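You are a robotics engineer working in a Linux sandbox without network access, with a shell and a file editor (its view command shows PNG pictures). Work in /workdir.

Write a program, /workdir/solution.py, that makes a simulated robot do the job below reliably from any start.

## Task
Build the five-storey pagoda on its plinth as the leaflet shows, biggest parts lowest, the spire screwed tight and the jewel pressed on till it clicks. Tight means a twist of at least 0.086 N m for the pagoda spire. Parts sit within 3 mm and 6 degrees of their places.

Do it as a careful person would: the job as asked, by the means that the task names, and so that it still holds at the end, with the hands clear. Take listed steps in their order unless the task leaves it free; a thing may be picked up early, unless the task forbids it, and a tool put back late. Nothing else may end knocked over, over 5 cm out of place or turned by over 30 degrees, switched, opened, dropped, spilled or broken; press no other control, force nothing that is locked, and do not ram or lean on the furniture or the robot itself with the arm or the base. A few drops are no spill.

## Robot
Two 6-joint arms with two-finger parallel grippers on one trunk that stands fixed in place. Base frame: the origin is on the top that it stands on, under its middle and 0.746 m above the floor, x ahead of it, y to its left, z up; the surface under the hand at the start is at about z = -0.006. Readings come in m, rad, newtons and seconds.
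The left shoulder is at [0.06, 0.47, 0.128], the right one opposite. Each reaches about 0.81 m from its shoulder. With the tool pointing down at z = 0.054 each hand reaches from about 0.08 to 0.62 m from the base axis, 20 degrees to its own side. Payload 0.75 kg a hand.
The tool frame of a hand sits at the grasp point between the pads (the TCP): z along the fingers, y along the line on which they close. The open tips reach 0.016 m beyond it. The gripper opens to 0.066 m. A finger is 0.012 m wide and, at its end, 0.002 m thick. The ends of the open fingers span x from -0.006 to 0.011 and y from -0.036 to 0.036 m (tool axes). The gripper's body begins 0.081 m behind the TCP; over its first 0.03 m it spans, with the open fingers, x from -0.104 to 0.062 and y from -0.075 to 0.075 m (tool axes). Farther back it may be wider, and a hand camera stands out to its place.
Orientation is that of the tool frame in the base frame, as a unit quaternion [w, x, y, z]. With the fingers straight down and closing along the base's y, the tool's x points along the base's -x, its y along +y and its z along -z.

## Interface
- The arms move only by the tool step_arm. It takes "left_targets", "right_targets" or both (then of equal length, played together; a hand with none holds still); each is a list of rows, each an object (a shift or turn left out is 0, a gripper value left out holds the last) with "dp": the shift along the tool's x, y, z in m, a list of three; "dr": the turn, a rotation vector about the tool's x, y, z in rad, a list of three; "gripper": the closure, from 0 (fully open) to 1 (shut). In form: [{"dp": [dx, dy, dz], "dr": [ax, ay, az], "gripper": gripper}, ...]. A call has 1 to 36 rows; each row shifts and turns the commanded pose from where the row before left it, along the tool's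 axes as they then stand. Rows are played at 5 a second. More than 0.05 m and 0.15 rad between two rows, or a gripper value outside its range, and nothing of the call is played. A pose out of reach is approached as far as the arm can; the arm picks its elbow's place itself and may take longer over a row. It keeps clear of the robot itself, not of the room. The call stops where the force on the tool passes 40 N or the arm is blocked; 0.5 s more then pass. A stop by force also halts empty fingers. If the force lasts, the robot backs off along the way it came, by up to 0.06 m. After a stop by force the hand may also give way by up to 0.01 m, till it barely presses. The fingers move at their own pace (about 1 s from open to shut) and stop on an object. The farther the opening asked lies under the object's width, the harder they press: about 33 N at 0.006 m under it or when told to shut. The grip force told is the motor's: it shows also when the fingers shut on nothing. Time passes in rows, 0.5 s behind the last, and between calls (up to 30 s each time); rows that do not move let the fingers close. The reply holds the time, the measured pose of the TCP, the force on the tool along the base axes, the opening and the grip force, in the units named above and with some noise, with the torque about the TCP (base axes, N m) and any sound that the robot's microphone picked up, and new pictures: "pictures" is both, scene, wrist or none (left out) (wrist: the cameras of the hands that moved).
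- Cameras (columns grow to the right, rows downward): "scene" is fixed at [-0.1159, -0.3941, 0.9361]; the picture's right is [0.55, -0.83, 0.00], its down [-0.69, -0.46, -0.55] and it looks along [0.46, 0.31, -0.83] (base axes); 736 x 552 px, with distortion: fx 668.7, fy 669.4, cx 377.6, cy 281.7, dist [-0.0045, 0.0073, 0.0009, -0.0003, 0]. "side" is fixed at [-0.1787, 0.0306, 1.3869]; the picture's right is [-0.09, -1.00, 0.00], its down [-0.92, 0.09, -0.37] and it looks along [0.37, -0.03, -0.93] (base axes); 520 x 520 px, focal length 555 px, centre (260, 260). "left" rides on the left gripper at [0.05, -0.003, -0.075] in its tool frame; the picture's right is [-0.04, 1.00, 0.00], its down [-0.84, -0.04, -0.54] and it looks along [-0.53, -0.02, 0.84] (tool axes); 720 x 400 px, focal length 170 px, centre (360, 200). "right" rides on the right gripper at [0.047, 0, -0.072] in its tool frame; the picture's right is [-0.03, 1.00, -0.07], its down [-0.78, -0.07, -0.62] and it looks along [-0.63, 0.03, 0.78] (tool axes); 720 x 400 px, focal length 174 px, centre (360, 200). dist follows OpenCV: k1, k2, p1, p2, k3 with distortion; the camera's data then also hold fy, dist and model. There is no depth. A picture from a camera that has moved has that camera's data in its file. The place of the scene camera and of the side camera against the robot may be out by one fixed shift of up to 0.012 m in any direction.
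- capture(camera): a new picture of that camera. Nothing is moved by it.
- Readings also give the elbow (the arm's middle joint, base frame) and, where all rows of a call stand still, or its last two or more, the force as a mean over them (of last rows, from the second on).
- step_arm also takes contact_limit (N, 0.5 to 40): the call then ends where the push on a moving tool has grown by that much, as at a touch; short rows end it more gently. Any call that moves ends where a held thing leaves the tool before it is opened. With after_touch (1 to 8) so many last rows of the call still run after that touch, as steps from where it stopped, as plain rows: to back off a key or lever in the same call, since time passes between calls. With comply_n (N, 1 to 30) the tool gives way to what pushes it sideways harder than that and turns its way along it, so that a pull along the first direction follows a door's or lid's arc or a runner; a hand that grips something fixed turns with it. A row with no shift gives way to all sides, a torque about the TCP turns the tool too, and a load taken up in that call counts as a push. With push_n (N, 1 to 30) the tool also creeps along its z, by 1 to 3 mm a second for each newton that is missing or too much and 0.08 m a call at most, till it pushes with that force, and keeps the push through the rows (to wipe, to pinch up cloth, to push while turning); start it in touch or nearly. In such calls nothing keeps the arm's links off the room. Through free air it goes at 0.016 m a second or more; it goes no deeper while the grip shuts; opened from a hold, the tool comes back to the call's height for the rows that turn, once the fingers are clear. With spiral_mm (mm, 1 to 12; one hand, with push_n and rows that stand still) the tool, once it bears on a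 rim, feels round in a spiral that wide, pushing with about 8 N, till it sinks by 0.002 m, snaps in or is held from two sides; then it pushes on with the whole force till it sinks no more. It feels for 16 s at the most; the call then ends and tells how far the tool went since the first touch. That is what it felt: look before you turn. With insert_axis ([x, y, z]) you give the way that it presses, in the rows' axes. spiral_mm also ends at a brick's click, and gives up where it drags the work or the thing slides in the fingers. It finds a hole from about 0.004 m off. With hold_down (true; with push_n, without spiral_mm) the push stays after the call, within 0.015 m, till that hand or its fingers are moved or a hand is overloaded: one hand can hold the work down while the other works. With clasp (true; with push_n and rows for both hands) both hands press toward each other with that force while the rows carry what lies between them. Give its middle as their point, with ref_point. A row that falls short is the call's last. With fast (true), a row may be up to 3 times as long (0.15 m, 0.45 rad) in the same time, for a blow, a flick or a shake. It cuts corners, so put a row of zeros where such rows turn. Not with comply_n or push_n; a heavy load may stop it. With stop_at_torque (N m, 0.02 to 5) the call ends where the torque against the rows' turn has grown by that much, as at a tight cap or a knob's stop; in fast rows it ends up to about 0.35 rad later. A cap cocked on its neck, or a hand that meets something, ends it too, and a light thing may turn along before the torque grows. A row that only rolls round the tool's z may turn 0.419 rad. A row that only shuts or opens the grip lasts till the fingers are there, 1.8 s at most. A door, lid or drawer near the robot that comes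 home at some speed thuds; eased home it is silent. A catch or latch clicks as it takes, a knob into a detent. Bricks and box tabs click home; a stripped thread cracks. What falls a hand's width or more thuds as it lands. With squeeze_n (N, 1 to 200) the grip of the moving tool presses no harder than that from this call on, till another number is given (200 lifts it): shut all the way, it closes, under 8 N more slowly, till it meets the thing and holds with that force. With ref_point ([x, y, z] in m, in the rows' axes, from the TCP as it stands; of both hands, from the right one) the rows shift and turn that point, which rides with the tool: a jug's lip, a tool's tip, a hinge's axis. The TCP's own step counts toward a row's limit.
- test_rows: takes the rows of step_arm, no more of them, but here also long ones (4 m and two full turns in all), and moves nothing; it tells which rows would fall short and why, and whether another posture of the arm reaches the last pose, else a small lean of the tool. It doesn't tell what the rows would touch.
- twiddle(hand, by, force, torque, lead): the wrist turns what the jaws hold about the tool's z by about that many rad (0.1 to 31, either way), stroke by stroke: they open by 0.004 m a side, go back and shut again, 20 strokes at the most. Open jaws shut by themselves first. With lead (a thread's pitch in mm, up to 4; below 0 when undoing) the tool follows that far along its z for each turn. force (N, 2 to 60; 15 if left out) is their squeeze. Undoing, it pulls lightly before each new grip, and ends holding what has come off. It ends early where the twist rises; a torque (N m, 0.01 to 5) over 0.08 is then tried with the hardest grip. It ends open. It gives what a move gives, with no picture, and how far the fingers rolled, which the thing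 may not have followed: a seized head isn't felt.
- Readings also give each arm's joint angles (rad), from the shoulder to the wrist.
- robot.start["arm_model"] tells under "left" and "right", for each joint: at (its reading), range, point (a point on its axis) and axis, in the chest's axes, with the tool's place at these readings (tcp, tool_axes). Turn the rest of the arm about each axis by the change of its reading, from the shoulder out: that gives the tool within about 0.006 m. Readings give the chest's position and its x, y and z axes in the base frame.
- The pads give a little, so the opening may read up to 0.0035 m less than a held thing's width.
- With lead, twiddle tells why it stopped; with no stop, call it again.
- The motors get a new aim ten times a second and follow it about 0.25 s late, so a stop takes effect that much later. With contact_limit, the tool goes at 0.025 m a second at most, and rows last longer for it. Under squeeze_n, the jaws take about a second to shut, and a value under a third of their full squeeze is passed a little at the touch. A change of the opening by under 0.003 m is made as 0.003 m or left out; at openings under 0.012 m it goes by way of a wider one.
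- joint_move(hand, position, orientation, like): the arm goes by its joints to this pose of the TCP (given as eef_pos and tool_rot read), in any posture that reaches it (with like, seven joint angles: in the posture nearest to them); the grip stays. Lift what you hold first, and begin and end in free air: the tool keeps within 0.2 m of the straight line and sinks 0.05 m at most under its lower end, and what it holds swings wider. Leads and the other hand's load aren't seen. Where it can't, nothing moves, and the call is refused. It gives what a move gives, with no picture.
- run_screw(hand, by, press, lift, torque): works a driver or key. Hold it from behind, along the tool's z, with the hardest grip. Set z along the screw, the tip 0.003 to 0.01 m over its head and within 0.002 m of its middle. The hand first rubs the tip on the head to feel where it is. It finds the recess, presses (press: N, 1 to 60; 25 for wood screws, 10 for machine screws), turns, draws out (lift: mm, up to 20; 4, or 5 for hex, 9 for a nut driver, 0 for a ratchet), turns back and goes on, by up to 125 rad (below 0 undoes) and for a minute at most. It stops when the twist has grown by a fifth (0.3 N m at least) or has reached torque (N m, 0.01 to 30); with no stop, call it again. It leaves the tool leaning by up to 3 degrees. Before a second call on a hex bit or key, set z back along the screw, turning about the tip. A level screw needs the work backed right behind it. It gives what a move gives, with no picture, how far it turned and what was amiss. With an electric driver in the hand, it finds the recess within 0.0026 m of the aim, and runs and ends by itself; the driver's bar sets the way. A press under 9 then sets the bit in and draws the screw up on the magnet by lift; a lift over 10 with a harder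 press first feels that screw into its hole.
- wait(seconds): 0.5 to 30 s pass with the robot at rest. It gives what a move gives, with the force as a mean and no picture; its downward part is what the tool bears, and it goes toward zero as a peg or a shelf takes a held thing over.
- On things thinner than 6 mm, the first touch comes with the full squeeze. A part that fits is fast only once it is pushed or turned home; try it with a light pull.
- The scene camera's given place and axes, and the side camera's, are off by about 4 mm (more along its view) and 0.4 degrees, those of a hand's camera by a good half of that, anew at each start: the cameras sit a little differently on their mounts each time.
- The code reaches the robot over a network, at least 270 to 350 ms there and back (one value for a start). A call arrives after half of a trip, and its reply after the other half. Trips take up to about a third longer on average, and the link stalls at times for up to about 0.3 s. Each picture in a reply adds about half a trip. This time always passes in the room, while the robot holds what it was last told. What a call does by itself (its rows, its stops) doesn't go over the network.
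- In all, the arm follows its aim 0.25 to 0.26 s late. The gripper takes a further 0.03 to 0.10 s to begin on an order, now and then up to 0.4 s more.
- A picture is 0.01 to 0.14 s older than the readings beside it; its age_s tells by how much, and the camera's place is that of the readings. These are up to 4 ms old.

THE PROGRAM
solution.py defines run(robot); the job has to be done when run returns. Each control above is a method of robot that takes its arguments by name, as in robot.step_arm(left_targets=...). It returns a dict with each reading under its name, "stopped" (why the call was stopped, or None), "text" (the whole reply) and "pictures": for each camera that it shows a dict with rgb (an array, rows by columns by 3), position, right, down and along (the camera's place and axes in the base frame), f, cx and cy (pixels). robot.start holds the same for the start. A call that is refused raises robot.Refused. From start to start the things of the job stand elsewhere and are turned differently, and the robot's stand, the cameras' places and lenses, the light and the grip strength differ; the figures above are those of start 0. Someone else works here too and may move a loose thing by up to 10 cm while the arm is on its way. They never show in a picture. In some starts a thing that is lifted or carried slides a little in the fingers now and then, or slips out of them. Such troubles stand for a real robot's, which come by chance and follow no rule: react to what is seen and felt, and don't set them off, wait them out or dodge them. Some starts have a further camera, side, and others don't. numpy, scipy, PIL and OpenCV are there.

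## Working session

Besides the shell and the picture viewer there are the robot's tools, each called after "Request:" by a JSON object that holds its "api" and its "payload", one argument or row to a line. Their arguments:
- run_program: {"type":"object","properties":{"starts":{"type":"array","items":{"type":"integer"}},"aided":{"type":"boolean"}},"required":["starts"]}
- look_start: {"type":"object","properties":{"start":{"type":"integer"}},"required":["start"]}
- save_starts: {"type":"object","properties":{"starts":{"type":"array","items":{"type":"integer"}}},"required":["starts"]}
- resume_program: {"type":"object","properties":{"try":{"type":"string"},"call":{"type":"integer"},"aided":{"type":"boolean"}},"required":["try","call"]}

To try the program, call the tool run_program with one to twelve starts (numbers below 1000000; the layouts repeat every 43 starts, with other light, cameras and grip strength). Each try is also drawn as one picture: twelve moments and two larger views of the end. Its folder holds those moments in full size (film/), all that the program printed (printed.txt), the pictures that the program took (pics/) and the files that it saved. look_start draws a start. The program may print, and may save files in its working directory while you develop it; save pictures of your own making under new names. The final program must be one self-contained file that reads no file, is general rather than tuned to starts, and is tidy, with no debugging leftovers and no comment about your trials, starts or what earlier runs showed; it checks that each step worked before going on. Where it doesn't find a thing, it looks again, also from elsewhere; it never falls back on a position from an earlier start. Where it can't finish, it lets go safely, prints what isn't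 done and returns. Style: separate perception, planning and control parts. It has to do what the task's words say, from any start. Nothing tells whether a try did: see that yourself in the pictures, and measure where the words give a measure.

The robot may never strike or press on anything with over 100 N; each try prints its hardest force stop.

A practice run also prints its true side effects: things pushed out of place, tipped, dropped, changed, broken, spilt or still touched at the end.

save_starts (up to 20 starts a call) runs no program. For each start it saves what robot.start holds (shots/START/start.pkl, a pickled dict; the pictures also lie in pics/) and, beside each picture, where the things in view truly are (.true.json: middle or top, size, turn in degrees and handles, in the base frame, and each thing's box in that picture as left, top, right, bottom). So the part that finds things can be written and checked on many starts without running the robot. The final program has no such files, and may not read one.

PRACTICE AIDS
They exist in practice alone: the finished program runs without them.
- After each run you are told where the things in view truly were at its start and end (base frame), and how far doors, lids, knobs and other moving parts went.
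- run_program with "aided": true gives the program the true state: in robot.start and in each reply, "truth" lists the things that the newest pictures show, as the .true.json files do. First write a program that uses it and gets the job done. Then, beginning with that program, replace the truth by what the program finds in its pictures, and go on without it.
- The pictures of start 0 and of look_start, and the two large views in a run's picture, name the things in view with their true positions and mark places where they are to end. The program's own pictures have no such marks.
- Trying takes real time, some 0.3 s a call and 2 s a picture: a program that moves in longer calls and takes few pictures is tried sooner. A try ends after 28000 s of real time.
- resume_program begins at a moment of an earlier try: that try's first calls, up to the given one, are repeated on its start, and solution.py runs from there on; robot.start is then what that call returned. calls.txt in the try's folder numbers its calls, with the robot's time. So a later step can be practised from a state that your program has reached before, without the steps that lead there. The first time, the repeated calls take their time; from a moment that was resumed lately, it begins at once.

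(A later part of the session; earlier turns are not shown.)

```bash
cd /workdir && cat src/45_grips.py src/50_control.py
```

```text
# ======================================================================================================
# Planning: grips, places, screwing strokes and the press
# ======================================================================================================

TIP_CORNERS = np.array([[-0.001, 0, 0.0165], [0.009, 0, 0.0165]])
PAD_MIDDLE = shift([0.003, 0, 0.008])
PRESS_TILT = -70 * DEG  # lays the backs of the shut fingers level
PRESS_POINT = frame(pointing(0, PRESS_TILT).T, [-0.0055, 0, 0.004])
STAND_OFF = shift(-0.05 * Z)

Pick = namedtuple("Pick", "cost hand grip gap interim", defaults=(np.inf, None, None, None, None))
Strokes = namedtuple("Strokes", "hand tilt first middle last")


def stance(estimate, part):
    """A part's pose with nothing arbitrary in it: a round part has its y axis level, and stands or lies flat."""
    pose = estimate.pose(part)
    if not part.round:
        return pose
    slope = angle(pose[:3, 2], Z)
    if part is JEWEL and abs(slope - np.pi / 2) < 25 * DEG:
        slope = np.pi / 2
    rotation = turn(Z * heading(pose[:3, 2])) @ turn(Y * slope) if slope > 30 * DEG else None
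    return frame(rotation, estimate.middle(part)) @ shift(-part.shape.middle * estimate.scale)


def yaws_of(part, pose=np.eye(4)):
    """The ways round in which the fingers can take a part in some pose."""
    lying = pose[2, 2] < 0.8
    return np.arange(0, 360, 180 if lying and part.round else 15 if part.round else 90) * DEG


def opening(estimate, part):
    return min(FULL_GAP, part.hold_width * estimate.scale + (0.012 if part.round else 0.016))


def lifted(tool):
    return shift(0.05 * Z) @ tool


def peg_height(estimate):
    """How far the peg, stud or pin that takes the next part stands out over its seat."""
    tops = [apply(estimate.pose(part), Z * part.height * estimate.scale)[2] for part in estimate.tower]
    return max(tops) - estimate.seat()[2, 3]


def screwing_pose(estimate, yaw, tilt):
    return frame(pointing(yaw, tilt), apply(estimate.pose(SPIRE), Z * 0.028 * estimate.scale)) @ inverse(PAD_MIDDLE)


def pressing_pose(estimate, yaw):
    return frame(turn(Z * yaw), apply(estimate.pose(JEWEL), Z * JEWEL.height * estimate.scale)) @ inverse(PRESS_POINT)


class Planner:
    """Chooses how to handle one part. With `whim` the choices vary, so that a retry differs from the last try.
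    `permits(hand, tool, gap)` tells whether the robot lets a hand come that near to itself."""

    def __init__(self, estimate, part, whim=0, permits=lambda hand, tool, gap: True):
        self.estimate, self.part, self.whim, self.permits = estimate, part, min(whim, 2) * 0.4, permits
        self.random = np.random.default_rng(whim)
        self.around = {hand: Surroundings(estimate, hand, (part, *HANDS)) for hand in HANDS}
        self.boards, self.gap, self.seat_costs = estimate.boards, opening(estimate, part), {}

    def effort(self, hand, tools, gap):
        return self.around[hand].effort(tools, gap) + self.whim * self.random.random()

    def ground(self, points):
        cells = np.clip(((points[..., :2] - GROUND[0, 0]) / GROUND_CELL).round(), 0, np.array(self.boards.shape) - 1)
        return self.estimate.table + BOARD_HEIGHT * self.boards[tuple(cells.astype(int).T)]

    def square_grip(self, yaw, tilt):
        """The pads take a storey's peg or a roof's balcony, as low down as they can."""
        roof = self.part.kind == "roof"
        grip = frame(pointing(yaw, tilt)) @ shift([-0.003, 0, -0.013 if roof else -0.006])
        lowest = self.part.hold_low * self.estimate.scale + (0.5 * MM if roof else 3 * MM)
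        return abs(tilt) * (2 if tilt > 0 else 3), shift(Z * (lowest - apply(grip, TIP_CORNERS)[:, 2].min())) @ grip

    def round_grip(self, pose, rotation, gap):
        """The pads take a round part across its middle, reaching as far past it as the ground lets them."""
        middle = (self.part.hold_low + self.part.hold_high) / 2 * self.estimate.scale
        grip = frame(rotation, Z * middle) @ shift(-TIP_CORNERS.mean(0))
        sides = np.outer([-1, 1], [gap / 2 - 0.002, gap / 2 + 0.004]).ravel()
        tips = apply(pose @ grip, (TIP_CORNERS[:, None] + sides[:, None] * Y).reshape(-1, 3))
        underside = apply(pose @ self.estimate.sized, self.part.shape.points)[:, 2].min()
        floor = np.maximum(self.ground(tips) - 2 * MM, underside)
        bite = min(5.5 * MM, (tips[:, 2] - floor - 0.5 * MM).min() / max(0.2, -(pose @ grip)[2, 2]))
        return (4 * MM / bite if bite > 2 * MM else np.inf), grip @ shift(Z * bite)

    def grips(self, pose):
        """The ways to hold the part in some pose, as (cost, tilt in degrees, the tool in the part's axes)."""
        tilts = (30, 45, 60, 75, 90) if self.part.round else (0, 15, 30, 45, 60, 75)
        for tilt, yaw in itertools.product(sorted({*tilts, *-np.array(tilts)}), yaws_of(self.part, pose)):
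            if self.part.round:
                cost, grip = self.round_grip(pose, pointing(yaw, tilt * DEG), self.gap)
                yield cost + abs(abs(tilt) - 45) / 45, tilt, grip
            elif abs(tilt) <= 45 or self.part.kind == "storey":
                cost, grip = self.square_grip(yaw, tilt * DEG)
                yield cost, tilt, grip

    def seat(self, hand, grip):
        """The easiest way round to put the part on the tower with some grip: (cost, yaw)."""
        above, choices = shift(Z * (peg_height(self.estimate) + 0.02)), []
        for yaw in yaws_of(self.part):
            tool = self.estimate.seat(yaw) @ grip
            choices.append((self.effort(hand, [tool, above @ tool, tool @ STAND_OFF], self.gap + 0.01), yaw))
        return min(choices)

    def approach(self, hand, tool, gap):
        """The effort of getting to a grip and away with the part."""
        effort = self.effort(hand, [tool, tool @ STAND_OFF, lifted(tool)], gap)
        return effort + np.exp((0.15 - norm(apply(tool, -0.04 * Z) - self.estimate.links[hand].foot)) / 0.02)

    def direct_pick(self, pose):
        """The best grip that takes the part from some pose straight to the tower."""
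        best = Pick()
        for (cost, tilt, grip), hand in itertools.product(sorted(self.grips(pose), key=lambda entry: entry[0]), HANDS):
            if cost < best.cost:
                cost += self.approach(hand, pose @ grip, self.gap)
            if cost < best.cost:
                if (hand, tilt) not in self.seat_costs:
                    self.seat_costs[hand, tilt] = self.seat(hand, grip)[0]
                cost += self.seat_costs[hand, tilt]
            if cost < best.cost and self.permits(hand, pose @ grip, self.gap):
                best = Pick(cost, hand, grip, self.gap)
        return best

    def makeshift_grips(self, pose):
        """Grips that only have to carry the part, as (cost, grip, gap). A lying round part may be taken askew."""
        if not self.part.round or pose[2, 2] > 0.8:
            yield from ((cost, grip, self.gap) for cost, _, grip in self.grips(pose))
            return
        for skew, tilt in np.array(box(range(0, 360, 15), range(-60, 61, 15))) * DEG:
            if self.part is JEWEL or abs(np.sin(skew)) < 0.6:
                gap = self.gap + 0.008 * abs(np.sin(skew))
                cost, grip = self.round_grip(pose, pose[:3, :3].T @ pointing(heading(pose[:, 2]) + skew, tilt), gap)
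                yield cost + abs(tilt) + abs(np.sin(skew)) + 3 * np.sin(2 * skew) ** 2, grip, gap

    def relay_pick(self, pose):
        """The best grip that takes the part to an interim place from which it can go to the tower."""
        picks = [Pick(2 + cost + self.approach(hand, pose @ grip, gap), hand, grip, gap)
                 for (cost, grip, gap), hand in itertools.product(self.makeshift_grips(pose), HANDS) if cost < np.inf]
        picks = (pick for pick in sorted(picks, key=lambda pick: pick.cost)
                 if pick.cost < np.inf and self.permits(pick.hand, pose @ pick.grip, pick.gap))
        for pick in itertools.islice(picks, 3):
            places = itertools.islice(self.resting_places(pick.hand, pick.grip, pose), 12)
            cost, interim = min(((self.direct_pick(place).cost + 0.05 * rank, place) for rank, place in
                                 enumerate(places)), key=lambda entry: entry[0], default=(np.inf, None))
            if cost < np.inf:
                return pick._replace(interim=interim)
        return Pick()

    def pick(self):
        """How to take the part: straight to the tower or, where that is hard, to an interim place."""
        pose = stance(self.estimate, self.part)
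        direct = self.direct_pick(pose)
        return direct if direct.cost < 5 else min(direct, self.relay_pick(pose), key=lambda pick: pick.cost)

    def resting_places(self, hand, grip, pose):
        """Poses on free, level ground in which a hand can lay the part down the way that it lies in `pose`."""
        part, cloud = self.part, self.around[hand].cloud
        spots = np.array(box(np.arange(0.12, 0.45, 0.02), np.arange(-0.4, 0.41, 0.02)))
        room = cKDTree(cloud[:, :2]).query(spots)[0] - part.shape.radius
        order = np.argsort(0.2 * norm(spots - pose[:2, 3], axis=1) + 0.1 * np.abs(spots[:, 1]) - np.minimum(room, 0.06))
        tried = np.zeros((0, 2))
        for spot in spots[order][room[order] > 0.01]:
            ground = self.ground(spot + lattice(7) * (0.8 * part.shape.radius + 0.02))
            if np.ptp(ground) > 0 or (norm(tried - spot, axis=1) < 0.07).any():
                continue
            tried, choices = np.vstack([tried, spot]), []
            for yaw in np.arange(0, 360, 30) * DEG:
                laid = frame(turn(Z * yaw) @ pose[:3, :3], [*spot, 0]) @ shift(-part.shape.middle)
                laid = shift(Z * (ground[0] - apply(laid @ self.estimate.sized, part.shape.points)[:, 2].min())) @ laid
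                choices.append((self.effort(hand, [laid @ grip, lifted(laid @ grip)], self.gap), laid))
            yield from (laid for cost, laid in sorted(choices, key=lambda entry: entry[0])[:3] if cost < np.inf)

    def strokes(self):
        """The hand, the tilt and the headings of the tool that give the longest clockwise strokes on the spire."""
        choices = []
        for hand, tilt in itertools.product(HANDS, np.array([20, 30, 40, 50]) * DEG):
            middle = self.around[hand].outward(self.estimate.middle(SPIRE))

            def easy(yaw):
                return self.around[hand].effort([screwing_pose(self.estimate, yaw, tilt)], 0.05) < 1.5

            ends = [[middle, *itertools.takewhile(easy, middle + side * np.arange(0, 66, 5) * DEG)][-1]
                    for side in (1, -1)]
            if ends[0] - ends[1] > 45 * DEG:
                effort = self.effort(hand, [screwing_pose(self.estimate, yaw, tilt) for yaw in ends], 0.05)
                choices.append((ends[1] - ends[0] + abs(tilt - 30 * DEG) + 0.5 * effort,
                                Strokes(hand, tilt, ends[0], middle, ends[1])))
        return min(choices)[1] if choices else None

    def press(self):
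        """The hand and the heading of the tool for pressing on the jewel: (cost, hand, yaw)."""
        tools = {yaw: pressing_pose(self.estimate, yaw) for yaw in np.arange(0, 360, 10) * DEG}
        return min((self.effort(hand, [tool, shift(0.02 * Z) @ tool @ STAND_OFF], 0), hand, yaw)
                   for hand in HANDS for yaw, tool in tools.items())
# ======================================================================================================
# Control
# ======================================================================================================

class Setback(Exception):
    """A step did not work out."""


def leeway(side_mm, up_mm, tilt_deg, yaw_deg):
    return np.array([side_mm * MM, side_mm * MM, up_mm * MM, tilt_deg * DEG, tilt_deg * DEG, yaw_deg * DEG])


def timing(length, pace):
    """How far along a way each row gets, speeding up to `pace` metres a row and slowing down again."""
    for count in itertools.count(2):
        steps = np.minimum(pace, 0.003 + 0.007 * np.minimum(np.arange(count), np.arange(count)[::-1]))
        if steps.sum() >= length:
            return np.cumsum(steps) * length / steps.sum()


class Arm:
    """Drives one arm. Rows move a commanded pose, which each joint follows only across a band of slack."""

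    HALF_SLACK = np.array([3.2, 10, 4.5, 1.5, 2, 2]) * 1e-3
    FRICTION = np.array([0.07, 0.4, 0.38, 0.04, 0.06, 0.04])  # N m, as it shows in the force readings
    STIFFNESS = np.array([85, 300, 230, 85, 200, 20])  # N m a radian
    ROW_LIMITS = 0.049, 0.149
    SHIFT_SCATTER, TURN_SCATTER = 0.3 * MM, 3e-3  # of where a call lands; the second only if its rows turn

    def __init__(self, robot, estimate, hand):
        self.robot, self.estimate, self.hand = robot, estimate, hand
        self.link = estimate.links[hand]
        self.command = self.link.forward(self.joints)
        self.slack = self.HALF_SLACK.copy()
        self.slack_cov = np.array([np.diag([0.01, 0.25 * half]) ** 2 for half in self.slack])  # middle, half width
        self.random = np.random.default_rng(0)
        self.lift, self.sounds = 0.0, ""

    @property
    def joints(self):
        return self.estimate.joints[self.hand]

    @property
    def tool(self):
        return self.estimate.tool(self.hand)

    @property
    def gap(self):
        return self.estimate.gaps[self.hand]

    @property
    def bearing(self):
        """How hard something pushes the tool up, beyond what the joints' friction can account for."""
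        pose, slopes = self.link.jacobian(self.joints)
        return self.lift - np.abs(np.linalg.solve(slopes, np.r_[pose[2, :3], 0, 0, 0])) @ self.FRICTION

    def ask(self, control, rows, **options):
        try:
            return control(**{f"{self.hand}_targets": rows}, **options)
        except self.robot.Refused as refusal:
            raise Setback(f"a call was refused ({refusal})") from refusal

    def call(self, rows, **options):
        reply = self.ask(self.robot.step_arm, rows, **options)
        self.estimate.read(reply)
        self.lift = reply[f"{self.hand}_ft_force"][2]
        self.sounds += reply.get("heard") or ""
        reply["cut short"] = bool(reply["stopped"]) or "out of reach" in reply["text"]
        if reply["cut short"]:
            self.anchor()
        load = self.estimate.held_by(self.hand)
        if load and self.gap < 0.8 * load.hold_width - 2 * MM:
            self.estimate.release(load, spread(20, 30))
            raise Setback(f"the {load.name} slipped out of the fingers")
        return reply

    def anchor(self):
        """After a call that was cut short, the command stands about where the arm does."""
        self.command = self.link.forward(self.joints)
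        self.slack_cov[:, 0, 0] = 0.01 ** 2

    def lead(self):
        """How far the command is ahead of each joint, and the joints' answer to a twist of the tool."""
        pose, slopes = self.link.jacobian(self.joints)
        answer = np.linalg.inv(slopes)
        return answer @ untwist(inverse(pose) @ self.command), answer

    def play(self, poses, free=True, **options):
        """Commands a list of poses, one for each row. A move through free air teaches the slack."""
        before, rows = self.joints, []
        for pose in poses:
            count = int(max(norm(untwist(inverse(self.command) @ pose).reshape(2, 3), axis=1) / self.ROW_LIMITS)) + 1
            for left in range(count, 0, -1):
                step = (untwist(inverse(self.command) @ pose) / left).round(4)
                self.command = self.command @ twist(step)
                rows.append({"dp": step[:3].tolist(), "dr": step[3:].tolist()})
        for first in range(0, len(rows), 36):
            reply = self.call(rows[first:first + 36], **options)
            if reply["cut short"]:
                return reply
        if free and self.bearing < 2.5:
            self.learn(self.joints - before, free, any(any(row["dr"]) for row in rows))
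        return reply

    def learn(self, moved, ways, turned):
        """A joint that was dragged has come to rest at the trailing edge of its band."""
        lead, answer = self.lead()
        if ways is True:
            ways = np.where(np.abs(moved) > 0.0012, np.sign(moved), np.sign(lead) * (np.abs(lead) > self.slack))
        scatter = (answer ** 2 @ np.repeat([self.SHIFT_SCATTER, self.TURN_SCATTER * turned], 3) ** 2) + 0.0005 ** 2
        self.slack_cov += np.diag([0.004, 0.001]) ** 2 * min(1, moved @ moved + 0.01)
        middles = np.zeros(6)
        for i in np.flatnonzero(ways):
            slope = np.array([-1, ways[i]])
            gain = self.slack_cov[i] @ slope / (slope @ self.slack_cov[i] @ slope + scatter[i])
            middles[i], growth = gain * (lead[i] - ways[i] * self.slack[i])
            self.slack[i] = np.clip(self.slack[i] + growth, 0.3 * self.HALF_SLACK[i], 2 * self.HALF_SLACK[i])
            self.slack_cov[i] -= np.outer(gain, slope @ self.slack_cov[i])
        self.command = self.command @ twist(np.linalg.solve(answer, middles))

    def follow(self, path, pace, free=True, **options):
        """Goes through a list of joint angles at about `pace` metres a row, easing in and out."""
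        before = self.joints
        path = np.array([before, *path])
        marks = np.r_[0, np.cumsum(norm(np.diff(path, axis=0) * JOINT_LEVERS, axis=1) + 1e-9)]
        targets = np.array([np.interp(timing(marks[-1], pace), marks, column) for column in path.T]).T
        changes = np.diff(np.vstack([before, targets]), axis=0)
        ways = np.sign(changes) * (np.ptp(path, axis=0) > 0.0015)
        return self.play([self.link.forward(aim) for aim in targets + ways * self.slack],
                         free and tuple(ways[-1]), **options)

    def glide(self, goal, pace, **options):
        """Takes the tool along a straight line, as far as the arm reaches."""
        start, path = self.tool, [self.joints]
        count = int(norm(untwist(inverse(start) @ goal) * TWIST_LEVERS) / 0.01) + 1
        for share in np.arange(1, count + 1) / count:
            joints = self.estimate.joints_for(self.hand, between(start, goal, share))
            if joints is None or not self.link.allows(joints, 0.02) or np.abs(joints - path[-1]).max() > 1:
                break
            path.append(joints)
        return self.follow(path, pace, **options)

    def miss(self, goal, carried):
        """How far a frame that rides on the tool is from where the goal would put it, along the base axes."""
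        now = self.tool @ carried
        return adjoint(frame(now[:3, :3])) @ untwist(inverse(now) @ goal @ carried)

    def nudge(self, goal, carried, allowed, free=True):
        """One small shift without a turn: the one that the slack model expects to land nearest to the goal."""
        lead, answer = self.lead()
        miss = self.miss(goal, carried) / allowed
        slopes = (adjoint(frame((self.tool @ carried)[:3, :3]) @ inverse(carried)) @ np.linalg.inv(answer)
                  / allowed[:, None])
        chance = self.random.normal(size=(12, 15))
        chance = np.vstack([chance, -chance])
        bands = np.einsum("jab,njb->nja", np.linalg.cholesky(self.slack_cov), chance[:, 3:].reshape(-1, 6, 2))
        slack, best = np.abs(self.slack + bands[..., 1]), np.zeros((1, 3))
        lead = np.clip(lead + bands[..., 0], -slack, slack) + chance[:, :3] * self.SHIFT_SCATTER @ answer[:, :3].T
        for width in 0.008, 0.003, 0.001, 0.0004:
            steps = (best + width * self.random.normal(size=(1000 // len(best), *best.shape))).reshape(-1, 3)
            leads = lead + (steps @ answer[:, :3].T)[:, None]
            left = miss - (leads - np.clip(leads, -slack, slack)) @ slopes.T
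            best = steps[np.argsort((left ** 2).mean((1, 2)) + 200 * (steps ** 2).sum(1))[:10]]
        return self.play([self.command @ shift(best[0] * share) for share in (0.6, 1)], free)

    def settle(self, goal, allowed, carried=np.eye(4), tries=5):
        """Corrects until a frame that rides on the tool is within `allowed` (a twist in base axes), or is borne."""
        for _ in range(tries):
            miss = self.miss(goal, carried) / allowed
            if max(norm(miss[:3]), norm(miss[3:])) < 1 or self.bearing > 2.5:
                return
            if norm(miss[3:]) < 1:
                self.nudge(goal, carried, allowed)
            else:
                self.glide(goal, 0.005)

    def lower(self, goal, carried, lowest, step):
        """Goes straight down over a goal, step by step, till something bears the tool or it is at the height
        `lowest`. Gives the height over the goal that is left."""
        height = -self.miss(goal, carried)[2]
        for _ in range(int((height - lowest) / step) + 8):
            if height < lowest:
                break
            aim = shift(Z * max(lowest - 0.0015, height - step)) @ goal
            reply = self.nudge(aim, carried, leeway(0.5, 0.8, 1.2, 1.2), free=False)
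            before, height = height, -self.miss(goal, carried)[2]
            if reply["cut short"] or self.bearing > (1.8 if before - height < 0.7 * MM else 6):
                break
        return height

    def press(self, goal, carried, more):
        """Presses down harder by `more` newtons, and stays over the goal while the joints give."""
        slopes = adjoint(frame((self.tool @ carried)[:3, :3]) @ inverse(carried)) @ self.link.jacobian(self.joints)[1]
        change = (0.8 * np.linalg.solve(slopes, self.miss(goal, carried) * [1, 1, 0, 1, 1, 1])
                  - more * slopes[2] / self.STIFFNESS)
        aim = self.link.solve(self.command)
        return self.play([self.link.forward(aim + change * share) for share in (0.5, 1)], free=False)

    def permits(self, goal):
        """Asks the robot whether it would let the tool go to a pose, with the fingers as they are."""
        target = self.estimate.joints_for(self.hand, goal)
        if target is None:
            return False
        poses = [self.command, *map(self.link.forward, np.linspace(self.joints, target, 4)[1:])]
        steps = [untwist(inverse(before) @ after).tolist() for before, after in zip(poses, poses[1:])]
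        reply = self.ask(self.robot.test_rows, [{"dp": step[:3], "dr": step[3:]} for step in steps])
        return "fall short" not in reply["text"]

    def open_to(self, gap):
        return self.call([{"gripper": float(np.clip(1 - gap / FULL_GAP, 0, 1))}])


class Body:
    """Both arms with their cameras. One arm works at a time while the other waits out of its way."""

    def __init__(self, robot):
        self.estimate = Estimate(robot.start)
        self.arms = {hand: Arm(robot, self.estimate, hand) for hand in HANDS}
        self.pictures = {hand: Picture(robot.start["pictures"][hand]) for hand in HANDS}
        self.gains, self.table_warmths, self.working = {}, dict.fromkeys(HANDS, 0.5), None
        for hand, picture in self.pictures.items():
            colours = Sight(self.estimate, hand, picture).colours_of(FINGER)
            self.gains[hand] = FINGER_COLOUR / colours[colours.sum(1) <= np.percentile(colours.sum(1), 60)].mean(0)

    def look(self, hand, focus=()):
        """Takes a picture and follows the known parts in it. Those in `focus` may have moved."""
        shot = self.arms[hand].call([{}], pictures="wrist")["pictures"][hand]
        self.estimate.let_slide(hand)
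        sight = Sight(self.estimate, hand, Picture(shot, self.gains[hand], self.table_warmths[hand]))
        sight.follow_all(focus)
        return sight

    def permits(self, hand, tool, gap):
        """Whether the robot lets a hand come to a pose near the arm's own foot, with a little to spare."""
        arm = self.arms[hand]
        inward = (arm.link.foot - tool[:3, 3]) * [1, 1, 0]
        if norm(inward) > 0.27:
            return True
        if abs(arm.gap - gap) > 0.004:
            arm.open_to(gap)
        return arm.permits(shift(0.004 * unit(inward)) @ tool)

    def travel(self, hand, joints):
        if joints is None:
            raise Setback(f"the {hand} arm can't reach there")
        if self.working == other_hand(hand):
            self.park(self.working)
        self.working = hand
        path = Surroundings(self.estimate, hand).route(joints)
        if path is None:
            raise Setback(f"the {hand} arm has no clear way")
        if self.arms[hand].follow(path, 0.022 if self.estimate.held_by(hand) else 0.032)["stopped"]:
            raise Setback(f"the {hand} arm was stopped on its way")

    def bring(self, hand, tool):
        self.travel(hand, self.estimate.joints_for(hand, tool))

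    def park(self, hand):
        link = self.estimate.links[hand]
        self.travel(hand, link.solve(frame(pointing(0), link.shoulder + [0.24, 0, 0.14])))
        self.working = None

    def view(self, hand, target, distance, aside=0.0, tilt=10 * DEG, focus=()):
        """Looks at a target from some distance, turned by `aside` from the way out from the shoulder."""
        around = Surroundings(self.estimate, hand, HANDS)
        self.travel(hand, around.viewpoint(np.array(target), distance, around.outward(target) + aside, tilt,
                                           lowest=min(0.11, 0.45 * distance)))
        if self.arms[hand].gap < 0.05 and not self.estimate.held_by(hand):
            self.arms[hand].open_to(FULL_GAP)
        return self.look(hand, focus)
```

```bash
cd /workdir && cat src/35_sight.py src/40_plan.py; cat dev/harness.py
```

```text
# ======================================================================================================
# Perception: following and finding the parts in the hand cameras' pictures
# ======================================================================================================

FINGER_COLOUR, STONE_COLOUR = np.array([30.4, 28.7, 26.8]), np.array([146.0, 146.0, 146.0])
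GOOD_FIT = 0.65

Finding = namedtuple("Finding", "merit part fit")


def lattice(count):
    """Points that fill the square from -1 to 1."""
    return np.array(list(itertools.product(np.linspace(-1, 1, count), repeat=2)))


def resting_poses(part, tumbled):
    """The ways in which a part can rest on a level surface, with its middle over the origin."""
    turns = [turn(Z * yaw * DEG) for yaw in range(0, 1 if part.round else 90, 10)]
    if part.round or (tumbled and part.kind == "storey"):
        turns += [turn(Z * yaw * DEG) @ turn(Y * np.pi / 2) for yaw in range(0, 360, 15)]
    return [frame(rotation, [*-(rotation @ part.shape.middle)[:2], -(part.shape.points @ rotation[2]).min()])
            for rotation in turns]


class Sight:
    """One picture of a hand camera, read against the estimate as it stands."""

    def __init__(self, estimate, hand, picture):
        self.estimate, self.hand, self.picture = estimate, hand, picture
        self.seen = {}

    def things(self, but=()):
        """What stands in front of the camera, as (shape, pose) in its axes."""
        estimate, back = self.estimate, inverse(self.estimate.camera(self.hand))
        return ([(make_fingers(estimate.gaps[hand]), back @ estimate.tool(hand)) for hand in HANDS]
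                + [(shape, back @ pose) for shape, pose in estimate.fixtures.values()]
                + [(part.shape, back @ estimate.pose(part) @ estimate.sized)
                   for part in estimate.known() if part not in but])

    def colours_of(self, material):
        pixels = (lattice(120) + 1) / 2 * (self.picture.size - 1)
        shown = (self.picture.cast(self.things(), pixels)[1] == material).reshape(120, 120)
        return self.picture.colours(pixels.reshape(120, 120, 2))[binary_erosion(shown)]

    def fit_fingers(self):
        """Learns from the fingers' outline how the camera sits on the hand."""
        estimate, key = self.estimate, (self.hand, "mount")
        slopes = -adjoint(estimate.values[key]) @ estimate.filter.select(key)
        fit = self.picture.fit(make_fingers(estimate.gaps[self.hand]), inverse(estimate.values[key]),
                               2 * estimate.filter.doubt(slopes) + spread(0.5, 0.05))
        if fit and fit.quality > GOOD_FIT:
            estimate.filter.update(slopes, *estimate.weigh(fit, slopes, spread(0.3, 0.2))[:2])

    def fit(self, part, start, doubt, others):
        fit = self.picture.fit(part.shape, start, doubt, others, self.estimate.scale)
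        if fit and 0.4 < fit.quality < 0.8:
            fit = self.picture.fit(part.shape, fit.pose, doubt, others, self.estimate.scale)
        return fit if fit and fit.quality > GOOD_FIT and fit.count > (20 if part is JEWEL else 45) else None

    def absorb(self, part, fit, may_have_moved=True):
        """Feeds the filter with a fit. A fit far off the estimate is dropped, or shows a move."""
        estimate = self.estimate
        expected, slopes = estimate.sighting(self.hand, part)
        gap = inverse(expected) @ fit.pose
        back = adjoint(frame(gap[:3, :3]))
        information = back @ fit.information @ back.T
        fit = fit._replace(information=information, pull=back @ fit.pull + information @ untwist(gap))
        to_camera = inverse(fit.pose)[:3, 3]
        blur = (0.1 * MM + 0.0012 * norm(to_camera)) * (1.5 if part.round else 1)
        lean = blur / part.shape.radius / DEG
        about_middle = adjoint(shift(part.shape.middle))
        noise = about_middle @ spread(blur / MM, [lean, lean, 90 if part.round else lean]) @ about_middle.T
        noise[:3, :3] += np.outer(to_camera, to_camera) * (blur / part.shape.radius) ** 2
        information, pull, surprise = estimate.weigh(fit, slopes, noise)
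        if surprise > 30:
            if fit.quality < 0.7 or not may_have_moved:
                return
            estimate.unsettle(part)
            slopes = estimate.sighting(self.hand, part)[1]
        estimate.filter.update(slopes, information, pull)
        self.seen[part] = fit.quality, surprise

    def follow(self, part, may_have_moved):
        """Looks for a part where it is expected."""
        expected, slopes = self.estimate.sighting(self.hand, part)
        middle = apply(expected, part.shape.middle)
        if (norm(middle) > min(0.45, 0.1 + 10 * part.shape.radius)
                or not self.picture.contains(self.picture.project(middle))):
            return
        others, about_middle = self.things([part]), adjoint(shift(part.shape.middle))
        for slack in [spread(0.7, 1.5), spread(4, 10)][:1 + may_have_moved]:
            doubt = 2 * self.estimate.filter.doubt(slopes) + about_middle @ slack @ about_middle.T
            fit = self.fit(part, expected, doubt, others)
            if fit:
                self.absorb(part, fit, may_have_moved)
                return

    def follow_all(self, focus=()):
        eye = self.estimate.camera(self.hand)[:3, 3]
        for part in sorted(self.estimate.known(),
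                           key=lambda part: norm(self.estimate.pose(part)[:3, 3] - eye) / part.shape.radius):
            self.follow(part, part in focus)

    def misses_tower(self):
        """Whether the tower's top should show well, and yet nothing of the tower was seen."""
        tower = self.estimate.tower
        expected = self.estimate.sighting(self.hand, tower[-1])[0]
        return (not set(tower) & set(self.seen)
                and self.picture.exposure(tower[-1].bulk, expected, self.things(tower)) > 0.6)

    def ground_view(self, height, but=()):
        """The picture laid onto the ground cells at some height: their colours, and which of them it shows
        with no known thing in the way."""
        camera = self.estimate.camera(self.hand)
        places = np.dstack([GROUND, np.full(GROUND.shape[:2], height)])
        seen = apply(inverse(camera), places)
        pixels = self.picture.project(seen)
        free = (self.picture.contains(pixels, 2) & (seen[..., 2] > 0.02)
                & (norm(GROUND - camera[:2, 3], axis=2) < min(0.3, 1.3 * (camera[2, 3] - height))))
        free[free] = np.isinf(self.picture.cast(self.things(but), pixels[free])[0])
        return self.picture.colours(pixels), binary_erosion(free, iterations=2)

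    def map_boards(self):
        colours, free = self.ground_view(self.estimate.table + BOARD_HEIGHT)
        self.estimate.felt[free] = likeness(colours[free], 0)[:, FELT] > 0.5

    def table_warmths(self):
        colours, free = self.ground_view(self.estimate.table)
        suits = likeness(colours[free], 0)
        return warmth_of(colours[free][suits[:, [RED, FELT, PAPER, ROBOT]].max(1, initial=0) < 0.3])

    def spots(self, part, but=()):
        """Places that look like this kind of part and that no known thing explains, best first."""
        height = self.level_of(part) + (0.005 if part.round else 0.02)
        colours, free = self.ground_view(height, but)
        suits = likeness(colours[free], self.picture.table_warmth)

        def share(material, blur):
            image = np.zeros(free.shape, np.float32)
            image[free] = suits[:, material]
            return gaussian_filter(image, blur / GROUND_CELL)

        if part is PLINTH:
            response = 1.5 * (1.4 * share(STONE, 0.027) - 0.9 * share(STONE, 0.009)) * share(WOOD, 0.009)
        else:
            response = share(BRASS if part.round else RED, 0.0045 if part is JEWEL else 0.014)
        peaks = (response == maximum_filter(response, 13)) & (response > 0.12)
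        return [np.r_[place, height] for place in GROUND[peaks][np.argsort(-response[peaks])][:8]]

    def level_of(self, part):
        """About how high a part's foot is: in the tower, or else on the table or on a board."""
        if part in self.estimate.tower:
            return self.estimate.pose(part)[2, 3]
        return self.estimate.table + (0 if part is PLINTH else 0.6 * BOARD_HEIGHT)

    def match(self, part, pose, others, reach):
        """Slides a part's silhouette over the picture to where its colours suit best: (score, pose there)."""
        picture, back = self.picture, inverse(self.estimate.camera(self.hand))
        seen = back @ pose @ self.estimate.sized
        corners = picture.project(apply(seen, part.bulk.points))
        pixels = corners.min(0) + (lattice(24) + 1) / 2 * np.ptp(corners, axis=0)
        material = picture.cast([(part.shape, seen)], pixels)[1]
        shown = (material != ROOM) & picture.contains(pixels) & np.isinf(picture.cast(others, pixels)[0])
        slides = np.c_[lattice(15), np.zeros(225)] * reach
        middles = picture.project(apply(back, apply(pose, part.shape.middle) + slides))
        suits = picture.suits_at(pixels[shown] + (middles - middles[112])[:, None], material[shown])
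        weights = np.where(np.isin(material[shown], (TILE, STONE)), 0.25, 1)
        scores = (suits - 0.4) @ weights * np.prod(np.ptp(corners, axis=0))
        return scores.max(), shift(slides[scores.argmax()]) @ pose

    def recognise(self, spot, parts, but=()):
        """Which of the parts lies at a spot: a finding, or None."""
        estimate, others = self.estimate, self.things(but)
        camera, camera_slopes = estimate.pose_and_slopes((self.hand, "mount"))
        level, findings = self.level_of(parts[0]), []
        for part in parts:
            matches = [(0, shift([*spot[:2], level]) @ pose) for pose in resting_poses(part, len(parts) == 1)]
            for reach, kept in (0.032 if part is SPIRE else 0.012, 8), (0.004, 6 if part is JEWEL else 2):
                matches = sorted((self.match(part, pose, others[:2], reach) for _, pose in matches),
                                 key=lambda entry: -entry[0])[:kept]
            for score, pose in matches:
                start, back = inverse(camera) @ pose, adjoint(frame(pose[:3, :3].T, part.shape.middle))
                if score <= 0 or self.picture.exposure(part.bulk, start, others) < (0.5 if part is PLINTH else 0.8):
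                    continue
                doubt = (back @ spread(4, [6, 6, 10]) @ back.T
                         + estimate.filter.doubt(adjoint(inverse(start)) @ camera_slopes) / 4)
                fit = self.fit(part, start, doubt, others)
                if fit:
                    found = camera @ fit.pose
                    lowest = apply(found @ estimate.sized, part.shape.points)[:, 2].min()
                    foot = (lowest + found[2, 3]) / 2 if found[2, 2] > 0.9 else lowest
                    off = (foot - level) / (0.004 + np.sqrt(np.trace(doubt[:3, :3]) - 3 * 0.004 ** 2))
                    findings.append(Finding(fit.quality - 0.02 * off ** 2, part, fit))
        if not findings:
            return None
        kind = max(findings, key=lambda finding: finding.fit.count * (finding.fit.quality - 0.5)).part.kind
        best = max((finding for finding in findings if finding.part.kind == kind), key=lambda finding: finding.merit)
        return best if best.merit > 0.7 else None

    def search(self, parts, doubted=()):
        """Looks for those of some parts, all of one look, that aren't seen yet, at the spots that no other
        known thing explains but the doubted ones."""
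        estimate, parts = self.estimate, [part for part in parts if part not in self.seen]
        but = [*parts, *doubted]
        findings = [self.recognise(spot, parts, but) for spot in (self.spots(parts[0], but) if parts else ())]
        for _, part, fit in sorted(filter(None, findings), key=lambda finding: -finding.merit):
            found = estimate.camera(self.hand) @ fit.pose
            rivals = [other for other in estimate.loose()
                      if norm(estimate.middle(other) - apply(found, part.shape.middle)) < 0.015]
            if part in self.seen or set(rivals) & set(self.seen):
                continue
            for rival in rivals:
                estimate.forget(rival)
            if part in estimate.tower:
                yaw = heading((inverse(found) @ estimate.pose(part))[:, 0])
                fit = self.fit(part, fit.pose @ spin(Z * (yaw - wrap(yaw, np.pi / 2))), spread(1, 1), self.things(but))
            else:
                estimate.locate(part, found)
            if fit:
                self.absorb(part, fit)

    def take_stock(self):
        """Finds the loose storeys and roofs that are new, have been moved, or were taken for others."""
        loose = [part for part in STOREYS + ROOFS if part not in [*self.estimate.tower, *self.estimate.holders]]
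        self.search(loose)

    def leaflet_votes(self, stands):
        """How well the picture suits the leaflet at each stand (x, y, yaw): paper inside its rim, none outside."""
        across, up = np.linspace(-0.19, 0.19, 8), np.linspace(0.15, 0.9, 4)
        marks = np.array(box(across, (0.04, 0.3), (1,)) + box((-0.195, 0.195), up, (1,))
                         + box(across, (-0.06,), (-1,)) + box((-0.23, 0.23), up - 0.1, (-1,)))
        flat = stands[:, :2] @ [[1], [1j]] + np.exp(1j * stands[:, 2:]) * (0.186 * marks[:, 1] + 1j * marks[:, 0])
        heights = self.estimate.table + 0.265 * marks[:, 1].clip(0) + 0 * flat.real
        seen = apply(inverse(self.estimate.camera(self.hand)), np.stack([flat.real, flat.imag, heights], -1))
        pixels = self.picture.project(seen)
        shown = self.picture.contains(pixels) * (1 - self.picture.suits_at(pixels, ROBOT))
        return (shown * (self.picture.suits_at(pixels, PAPER) - 0.45)) @ marks[:, 2]
# ======================================================================================================
# Planning: clearances and routes
# ======================================================================================================

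FULL_GAP = 0.066
JOINT_LEVERS = np.array([0.5, 0.5, 0.45, 0.3, 0.3, 0.25])  # turn a joint's angle into a length of way
TWIST_LEVERS = np.array([1, 1, 1, 0.15, 0.15, 0.15])
GAZE = unit(np.array([-0.12, 0, 1]))  # from a hand camera to the middle of what the fingers leave open
PALM = Shape([(box((-45, 64), (-79, 79), (-150, -78)), ROBOT), (box((-125, -45), (-45, 45), (-160, -76)), ROBOT)])
LEAFLET_ZONE = Shape([(box((410, 800), (-380, 380), (0,)) + box((600, 800), (-380, 380), (265,)), PAPER)])


def pointing(yaw, tilt=0.0):
    """The tool's axes with the fingers down, then tilted toward the heading `yaw`, the camera going under."""
    return turn(Z * yaw) @ turn(Y * (np.pi - tilt))


def other_hand(hand):
    return HANDS[hand == "left"]


class Surroundings:
    """What one arm has to keep clear of, as a cloud of points. `but` names parts and hands to leave out."""

    def __init__(self, estimate, hand, but=()):
        self.estimate, self.hand, self.link = estimate, hand, estimate.links[hand]
        self.low = np.maximum(self.link.limits[:, 0] + 0.1, [-2.4, -1.3, 0.5, -2.4, 0.25, -9])
        self.high = np.minimum(self.link.limits[:, 1] - 0.1, [2.4, 9, 2.9, 2.4, 9, 9])
        things = list({"leaflet": (LEAFLET_ZONE, np.eye(4)), **estimate.fixtures}.values())
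        things += [(part.bulk, estimate.pose(part) @ estimate.sized) for part in estimate.known()
                   if part not in but and estimate.holders.get(part) != hand]
        clouds, other = [apply(pose, skin(shape)) for shape, pose in things], other_hand(hand)
        if other not in but:
            elbow, _, wrist, _ = estimate.links[other].chain(estimate.joints[other])[1][2:]
            clouds += [apply(estimate.tool(other), skin(shape)) for shape in (PALM, make_fingers(FULL_GAP))]
            clouds.append(np.linspace(elbow, wrist, 20))
        self.cloud = np.vstack(clouds)
        self.tree = cKDTree(self.cloud)

    def outward(self, place):
        return heading(place - self.link.shoulder)

    def reach(self, tool):
        """Joint angles for a pose of the tool, well inside the arm's range, or None."""
        joints = self.estimate.joints_for(self.hand, tool)
        return joints if joints is not None and ((joints > self.low) & (joints < self.high)).all() else None

    def clearance(self, joints, gap, load=None):
        """The least distance to anything of the arm, its fingers and the part that they hold."""
        estimate = self.estimate
        tool, pivots, _ = self.link.chain(joints + estimate.values[self.hand, "offset"])
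        tool = twist(estimate.values[self.hand, "base"]) @ tool
        bodies = [(PALM, tool), (make_fingers(round(gap, 3)), tool)]
        if load:
            bodies.append((load.bulk, tool @ estimate.values[load] @ estimate.sized))
        least = min(0.04, apply(tool, PALM.points)[:, 2].min() - estimate.table - BOARD_HEIGHT)
        for shape, pose in bodies:
            near = self.cloud[self.tree.query_ball_point(apply(pose, shape.middle), shape.radius + 0.03)]
            if len(near):
                least = min(least, shape.distance(apply(np.linalg.inv(pose), near)).min())
        arm = np.vstack([np.linspace(pivots[2], pivots[4], 15), np.linspace(pivots[4], apply(tool, -0.14 * Z), 4)])
        return min(least, self.tree.query(arm, distance_upper_bound=0.08)[0].min() - 0.04)

    def effort(self, tools, gap, load=None):
        """How awkward and how cramped the worst of some poses of the tool is; infinite if one can't be taken."""
        postures = [self.reach(tool) for tool in tools]
        if any(joints is None for joints in postures):
            return np.inf
        room, postures = min(self.clearance(joints, gap, load) for joints in postures), np.array(postures)
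        margins = np.minimum(postures - self.low, self.high - postures)
        strain = np.exp(-margins / 0.15).sum(1) + np.abs(postures) @ [0, 0, 0, 0.15, 0, 0.1]
        return strain.max() + 4 * MM / room if room > 2 * MM else np.inf

    def route(self, goal):
        """Joint angles to pass on the way to `goal`: the shortest clear way of a few, else the clearest."""
        estimate = self.estimate
        start, gap, load = estimate.joints[self.hand], estimate.gaps[self.hand], estimate.held_by(self.hand)
        ends = self.clearance(start, gap, load), self.clearance(goal, gap, load)
        paths = [np.array([start, *out, *back[::-1], goal])
                 for out, back in itertools.product(self.escapes(start), self.escapes(goal))]
        best = -np.inf, None
        for path in sorted(paths, key=lambda path: norm(np.diff(path, axis=0) * JOINT_LEVERS, axis=1).sum()):
            marks = np.r_[0, np.cumsum(norm(np.diff(path, axis=0) * JOINT_LEVERS, axis=1) + 1e-9)]
            spare = np.inf
            for gone in np.arange(0.01, marks[-1], 0.02):
                wanted = min(0.025, ends[0] + 0.1 * gone - 0.003, ends[1] + 0.1 * (marks[-1] - gone) - 0.003)
                joints = np.array([np.interp(gone, marks, column) for column in path.T])
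                lowest = self.link.forward(joints)[2, 3] - estimate.table - 0.04
                over_table = lowest + max(0, 0.06 - 0.5 * min(gone, marks[-1] - gone)) - (0.04 if load else 0)
                spare = min(spare, self.clearance(joints, gap, load) - wanted, over_table)
                if spare < best[0]:
                    break
            best = max(best, (spare, path[1:]), key=lambda entry: entry[0])
            if spare > 0:
                break
        return best[1] if best[0] > -0.015 else None

    def escapes(self, joints):
        """Ways out of a posture: none, straight up, and up and then toward or away from the shoulder."""
        tool, ways = self.estimate.tool(self.hand, joints), [[]]
        inward = unit((self.link.shoulder - tool[:3, 3]) * [1, 1, 0])
        for up, back in itertools.product((0.02, 0.06, 0.12, 0.2, 0.3), (0, 0.06, 0.15, -0.1)):
            way = [self.reach(shift(Z * min(up, 0.04)) @ tool), self.reach(shift(Z * up + inward * back) @ tool)]
            if way[1] is not None:
                ways.append([stop for stop in way if stop is not None])
        return ways

    def peek(self, tool, picture):
        """A pose near `tool` from which the camera sees the tower's top past the part in the fingers."""
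        estimate, gap, top = self.estimate, self.estimate.gaps[self.hand], self.estimate.tower[-1]
        load, to_camera = estimate.held_by(self.hand), inverse(estimate.values[self.hand, "mount"])
        blinds = [(make_fingers(gap), to_camera), (load.bulk, to_camera @ estimate.values[load] @ estimate.sized)]

        def drawback(offset):
            seen = to_camera @ inverse(shift(offset) @ tool) @ estimate.pose(top)
            return 3 * norm(offset) - picture.exposure(top.bulk, seen, blinds)

        stops = (shift(offset) @ tool for offset in sorted(0.12 * np.c_[lattice(9), np.zeros(81)], key=drawback))
        return next((stop for stop in stops if self.effort([stop, between(stop, tool, 0.5)], gap, load) < 2), tool)

    def viewpoint(self, target, distance, yaw, tilt, lowest):
        """Joint angles from which the camera sees a target, as near to the given yaw and tilt as can be."""
        estimate = self.estimate
        eye, load = estimate.values[self.hand, "mount"][:3, 3], estimate.held_by(self.hand)
        changes = sorted(box(range(-180, 180, 15), range(-40, 70, 10)), key=lambda c: abs(c[0]) + 2 * abs(c[1]))
        for more_yaw, more_tilt in np.array(changes) * DEG:
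            tool = frame(pointing(yaw + more_yaw, tilt + more_tilt), target) @ shift(-eye - distance * GAZE)
            joints = self.reach(tool) if tool[2, 3] > estimate.table + lowest else None
            if joints is not None and self.clearance(joints, FULL_GAP, load) > 0.02:
                return joints
        return None
from rig import *
import gzip,traceback,resource
PX=[None]
def say(*a):
    px=PX[0]; print(' ',*a,file=px.f,flush=True); print(px.n,*a,file=open('say.txt','a'))
def err(E,p):
    T=PX[0].T
    if tname(p) not in T or p not in E.values: return ''
    t=T[tname(p)]; return '%s%s %.0f/%d'%(short(p),((E.middle(p)-t['centre'])*1000).round(1),angle(E.pose(p)[:3,2],Z)/DEG,t['tilt'])
def wrapm(cls,name,after=None,before=None):
    f=getattr(cls,name)
    def g(s,*a,**k):
        if before: before(s,*a,**k)
        r=f(s,*a,**k)
        if after: after(s,r,*a,**k)
        return r
    g.__name__=name; setattr(cls,name,g)
def seen(S): return ' '.join('%s:%d/%d'%(short(p),q*10,c) for p,(q,c) in S.seen.items())
def pre_follow(S,focus=()):
    pic=S.picture; px=PX[0]
    with gzip.open('v%03d.pk'%px.n,'wb',1) as f:
        shot=dict(px.last['pictures'][S.hand]); g=pic.rgb.reshape(-1,3).sum(0,dtype=float)/shot['rgb'].reshape(-1,3).sum(0); shot['rgb']=cv2.imencode('.png',shot['rgb'])[1]
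        pickle.dump((S.estimate,S.hand,shot,g,pic.table_warmth,focus),f)
def post_follow(S,r,focus=()): say('look',S.hand[0],seen(S),'|',*[err(S.estimate,p)+('' if p in S.seen else ' UNSEEN') for p in focus])
wrapm(Sight,'follow_all',post_follow,pre_follow)
wrapm(Sight,'search',lambda S,r,parts,doubted=(): say('search',*[err(S.estimate,p) or short(p) for p in parts if p in S.seen],'| not',*[short(p) for p in parts if p not in S.seen]))
wrapm(Arm,'settle',lambda A,r,goal,al,carried=np.eye(4),tries=5: say('settle',(A.miss(goal,carried)*1000).round(1),'b %.1f'%A.bearing))
wrapm(Arm,'lower',lambda A,r,goal,carried,*a: say('lower',(A.miss(goal,carried)*1000).round(1),'b %.1f'%A.bearing))
wrapm(Arm,'press',lambda A,r,goal,carried,*a: say('press',(A.miss(goal,carried)*1000).round(1),A.lift,A.sounds))
wrapm(Planner,'pick',lambda P,k: say('pick',k.hand and (round(k.cost,1),k.hand,round(np.arctan2(-k.grip[2,0],-k.grip[2,2])/DEG),round(k.gap*1000),k.interim is not None and k.interim[:3,3])))
wrapm(Arm,'permits',lambda A,r,g: say('permits',r))
wrapm(Finisher,'inspect',lambda s,r,*a: say('inspect',*tw(s.estimate)))
wrapm(Planner,'strokes',lambda P,k: say('strokes',k and (k.hand,np.array(k[1:])/DEG)))
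wrapm(Stacker,'take',lambda s,r,part,pick,**k: say('held',(untwist(s.estimate.values[part]@pick.grip)*1000).round(1),'gap',round((s.estimate.gaps[pick.hand]-part.hold_width*s.estimate.scale)*1000,1)))
def tw(E):
    T=PX[0].T; return np.round([E.winding(p)/DEG for p in ROOFS]),[round(wrap(T[tname(p)]['yaw']-T['pagoda plinth']['yaw'],90)) for p in PARTS[1:11] if T],T and (T['pagoda plinth']['yaw'],T['pagoda spire']['yaw'],T['pagoda spire']['foot_top_z']),'h %.1f'%((E.pose(SPIRE)[2,3]-E.pose(ROOFS[4])[2,3]-ROOFS[4].seat*E.scale)*1000)
wrapm(Finisher,'stroke',lambda s,r,k,h,t: say('stroke',np.diff(h)/DEG,t,r))
wrapm(Finisher,'watch',lambda s,r,*a: say('watch',*tw(s.estimate)))
def post_survey(s,r,*a):
    E=s.estimate; say('scale %.3f'%E.scale,s.body.gains,s.body.table_warmths,*[err(E,p)+';' for p in PARTS]); L=E.fixtures['leaflet'][1]; say('leaflet',apply(L,X*.096),heading(L[:,0])/DEG-90,PX[0].T.get('pagoda leaflet'))
wrapm(Scout,'survey',post_survey)
def pre_attempt(s,name,action,*a):
    say('STEP',name,*a,'t',PX[0].__dict__.get('last',{}).get('time_s')); pickle.dump((PX[0],(s,)),gzip.open('c%03d.ck'%PX[0].n,'wb',1))
    if STOP[0] and STOP[0] in name: raise KeyboardInterrupt
wrapm(Job,'attempt',None,pre_attempt)
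STOP=[None]
def lprint(*a): say('PRINT',*a); print(PX[0].n,*[str(x)[-70:] for x in a])
lib.print=lprint
def go(robot,ck=None,stop=None):
    STOP[0]=stop; t0=time.time()
    if ck:
        px,(job,)=pickle.load(gzip.open('/workdir/runs/'+ck+'.ck')); n,T=px.n,px.T; px.__init__(robot); px.n=n; px.T={**T,**px.T}; PX[0]=px
    else: PX[0]=px=Proxy(robot); job=Job(px)
    try: job.work()
    except KeyboardInterrupt: pass
    except Exception: say(traceback.format_exc()); print(traceback.format_exc()[-300:])
    print(px.n,'calls %.0f min cpu %.0f s %d MB'%((time.time()-t0)/60,time.process_time(),resource.getrusage(0).ru_maxrss/1000))
```

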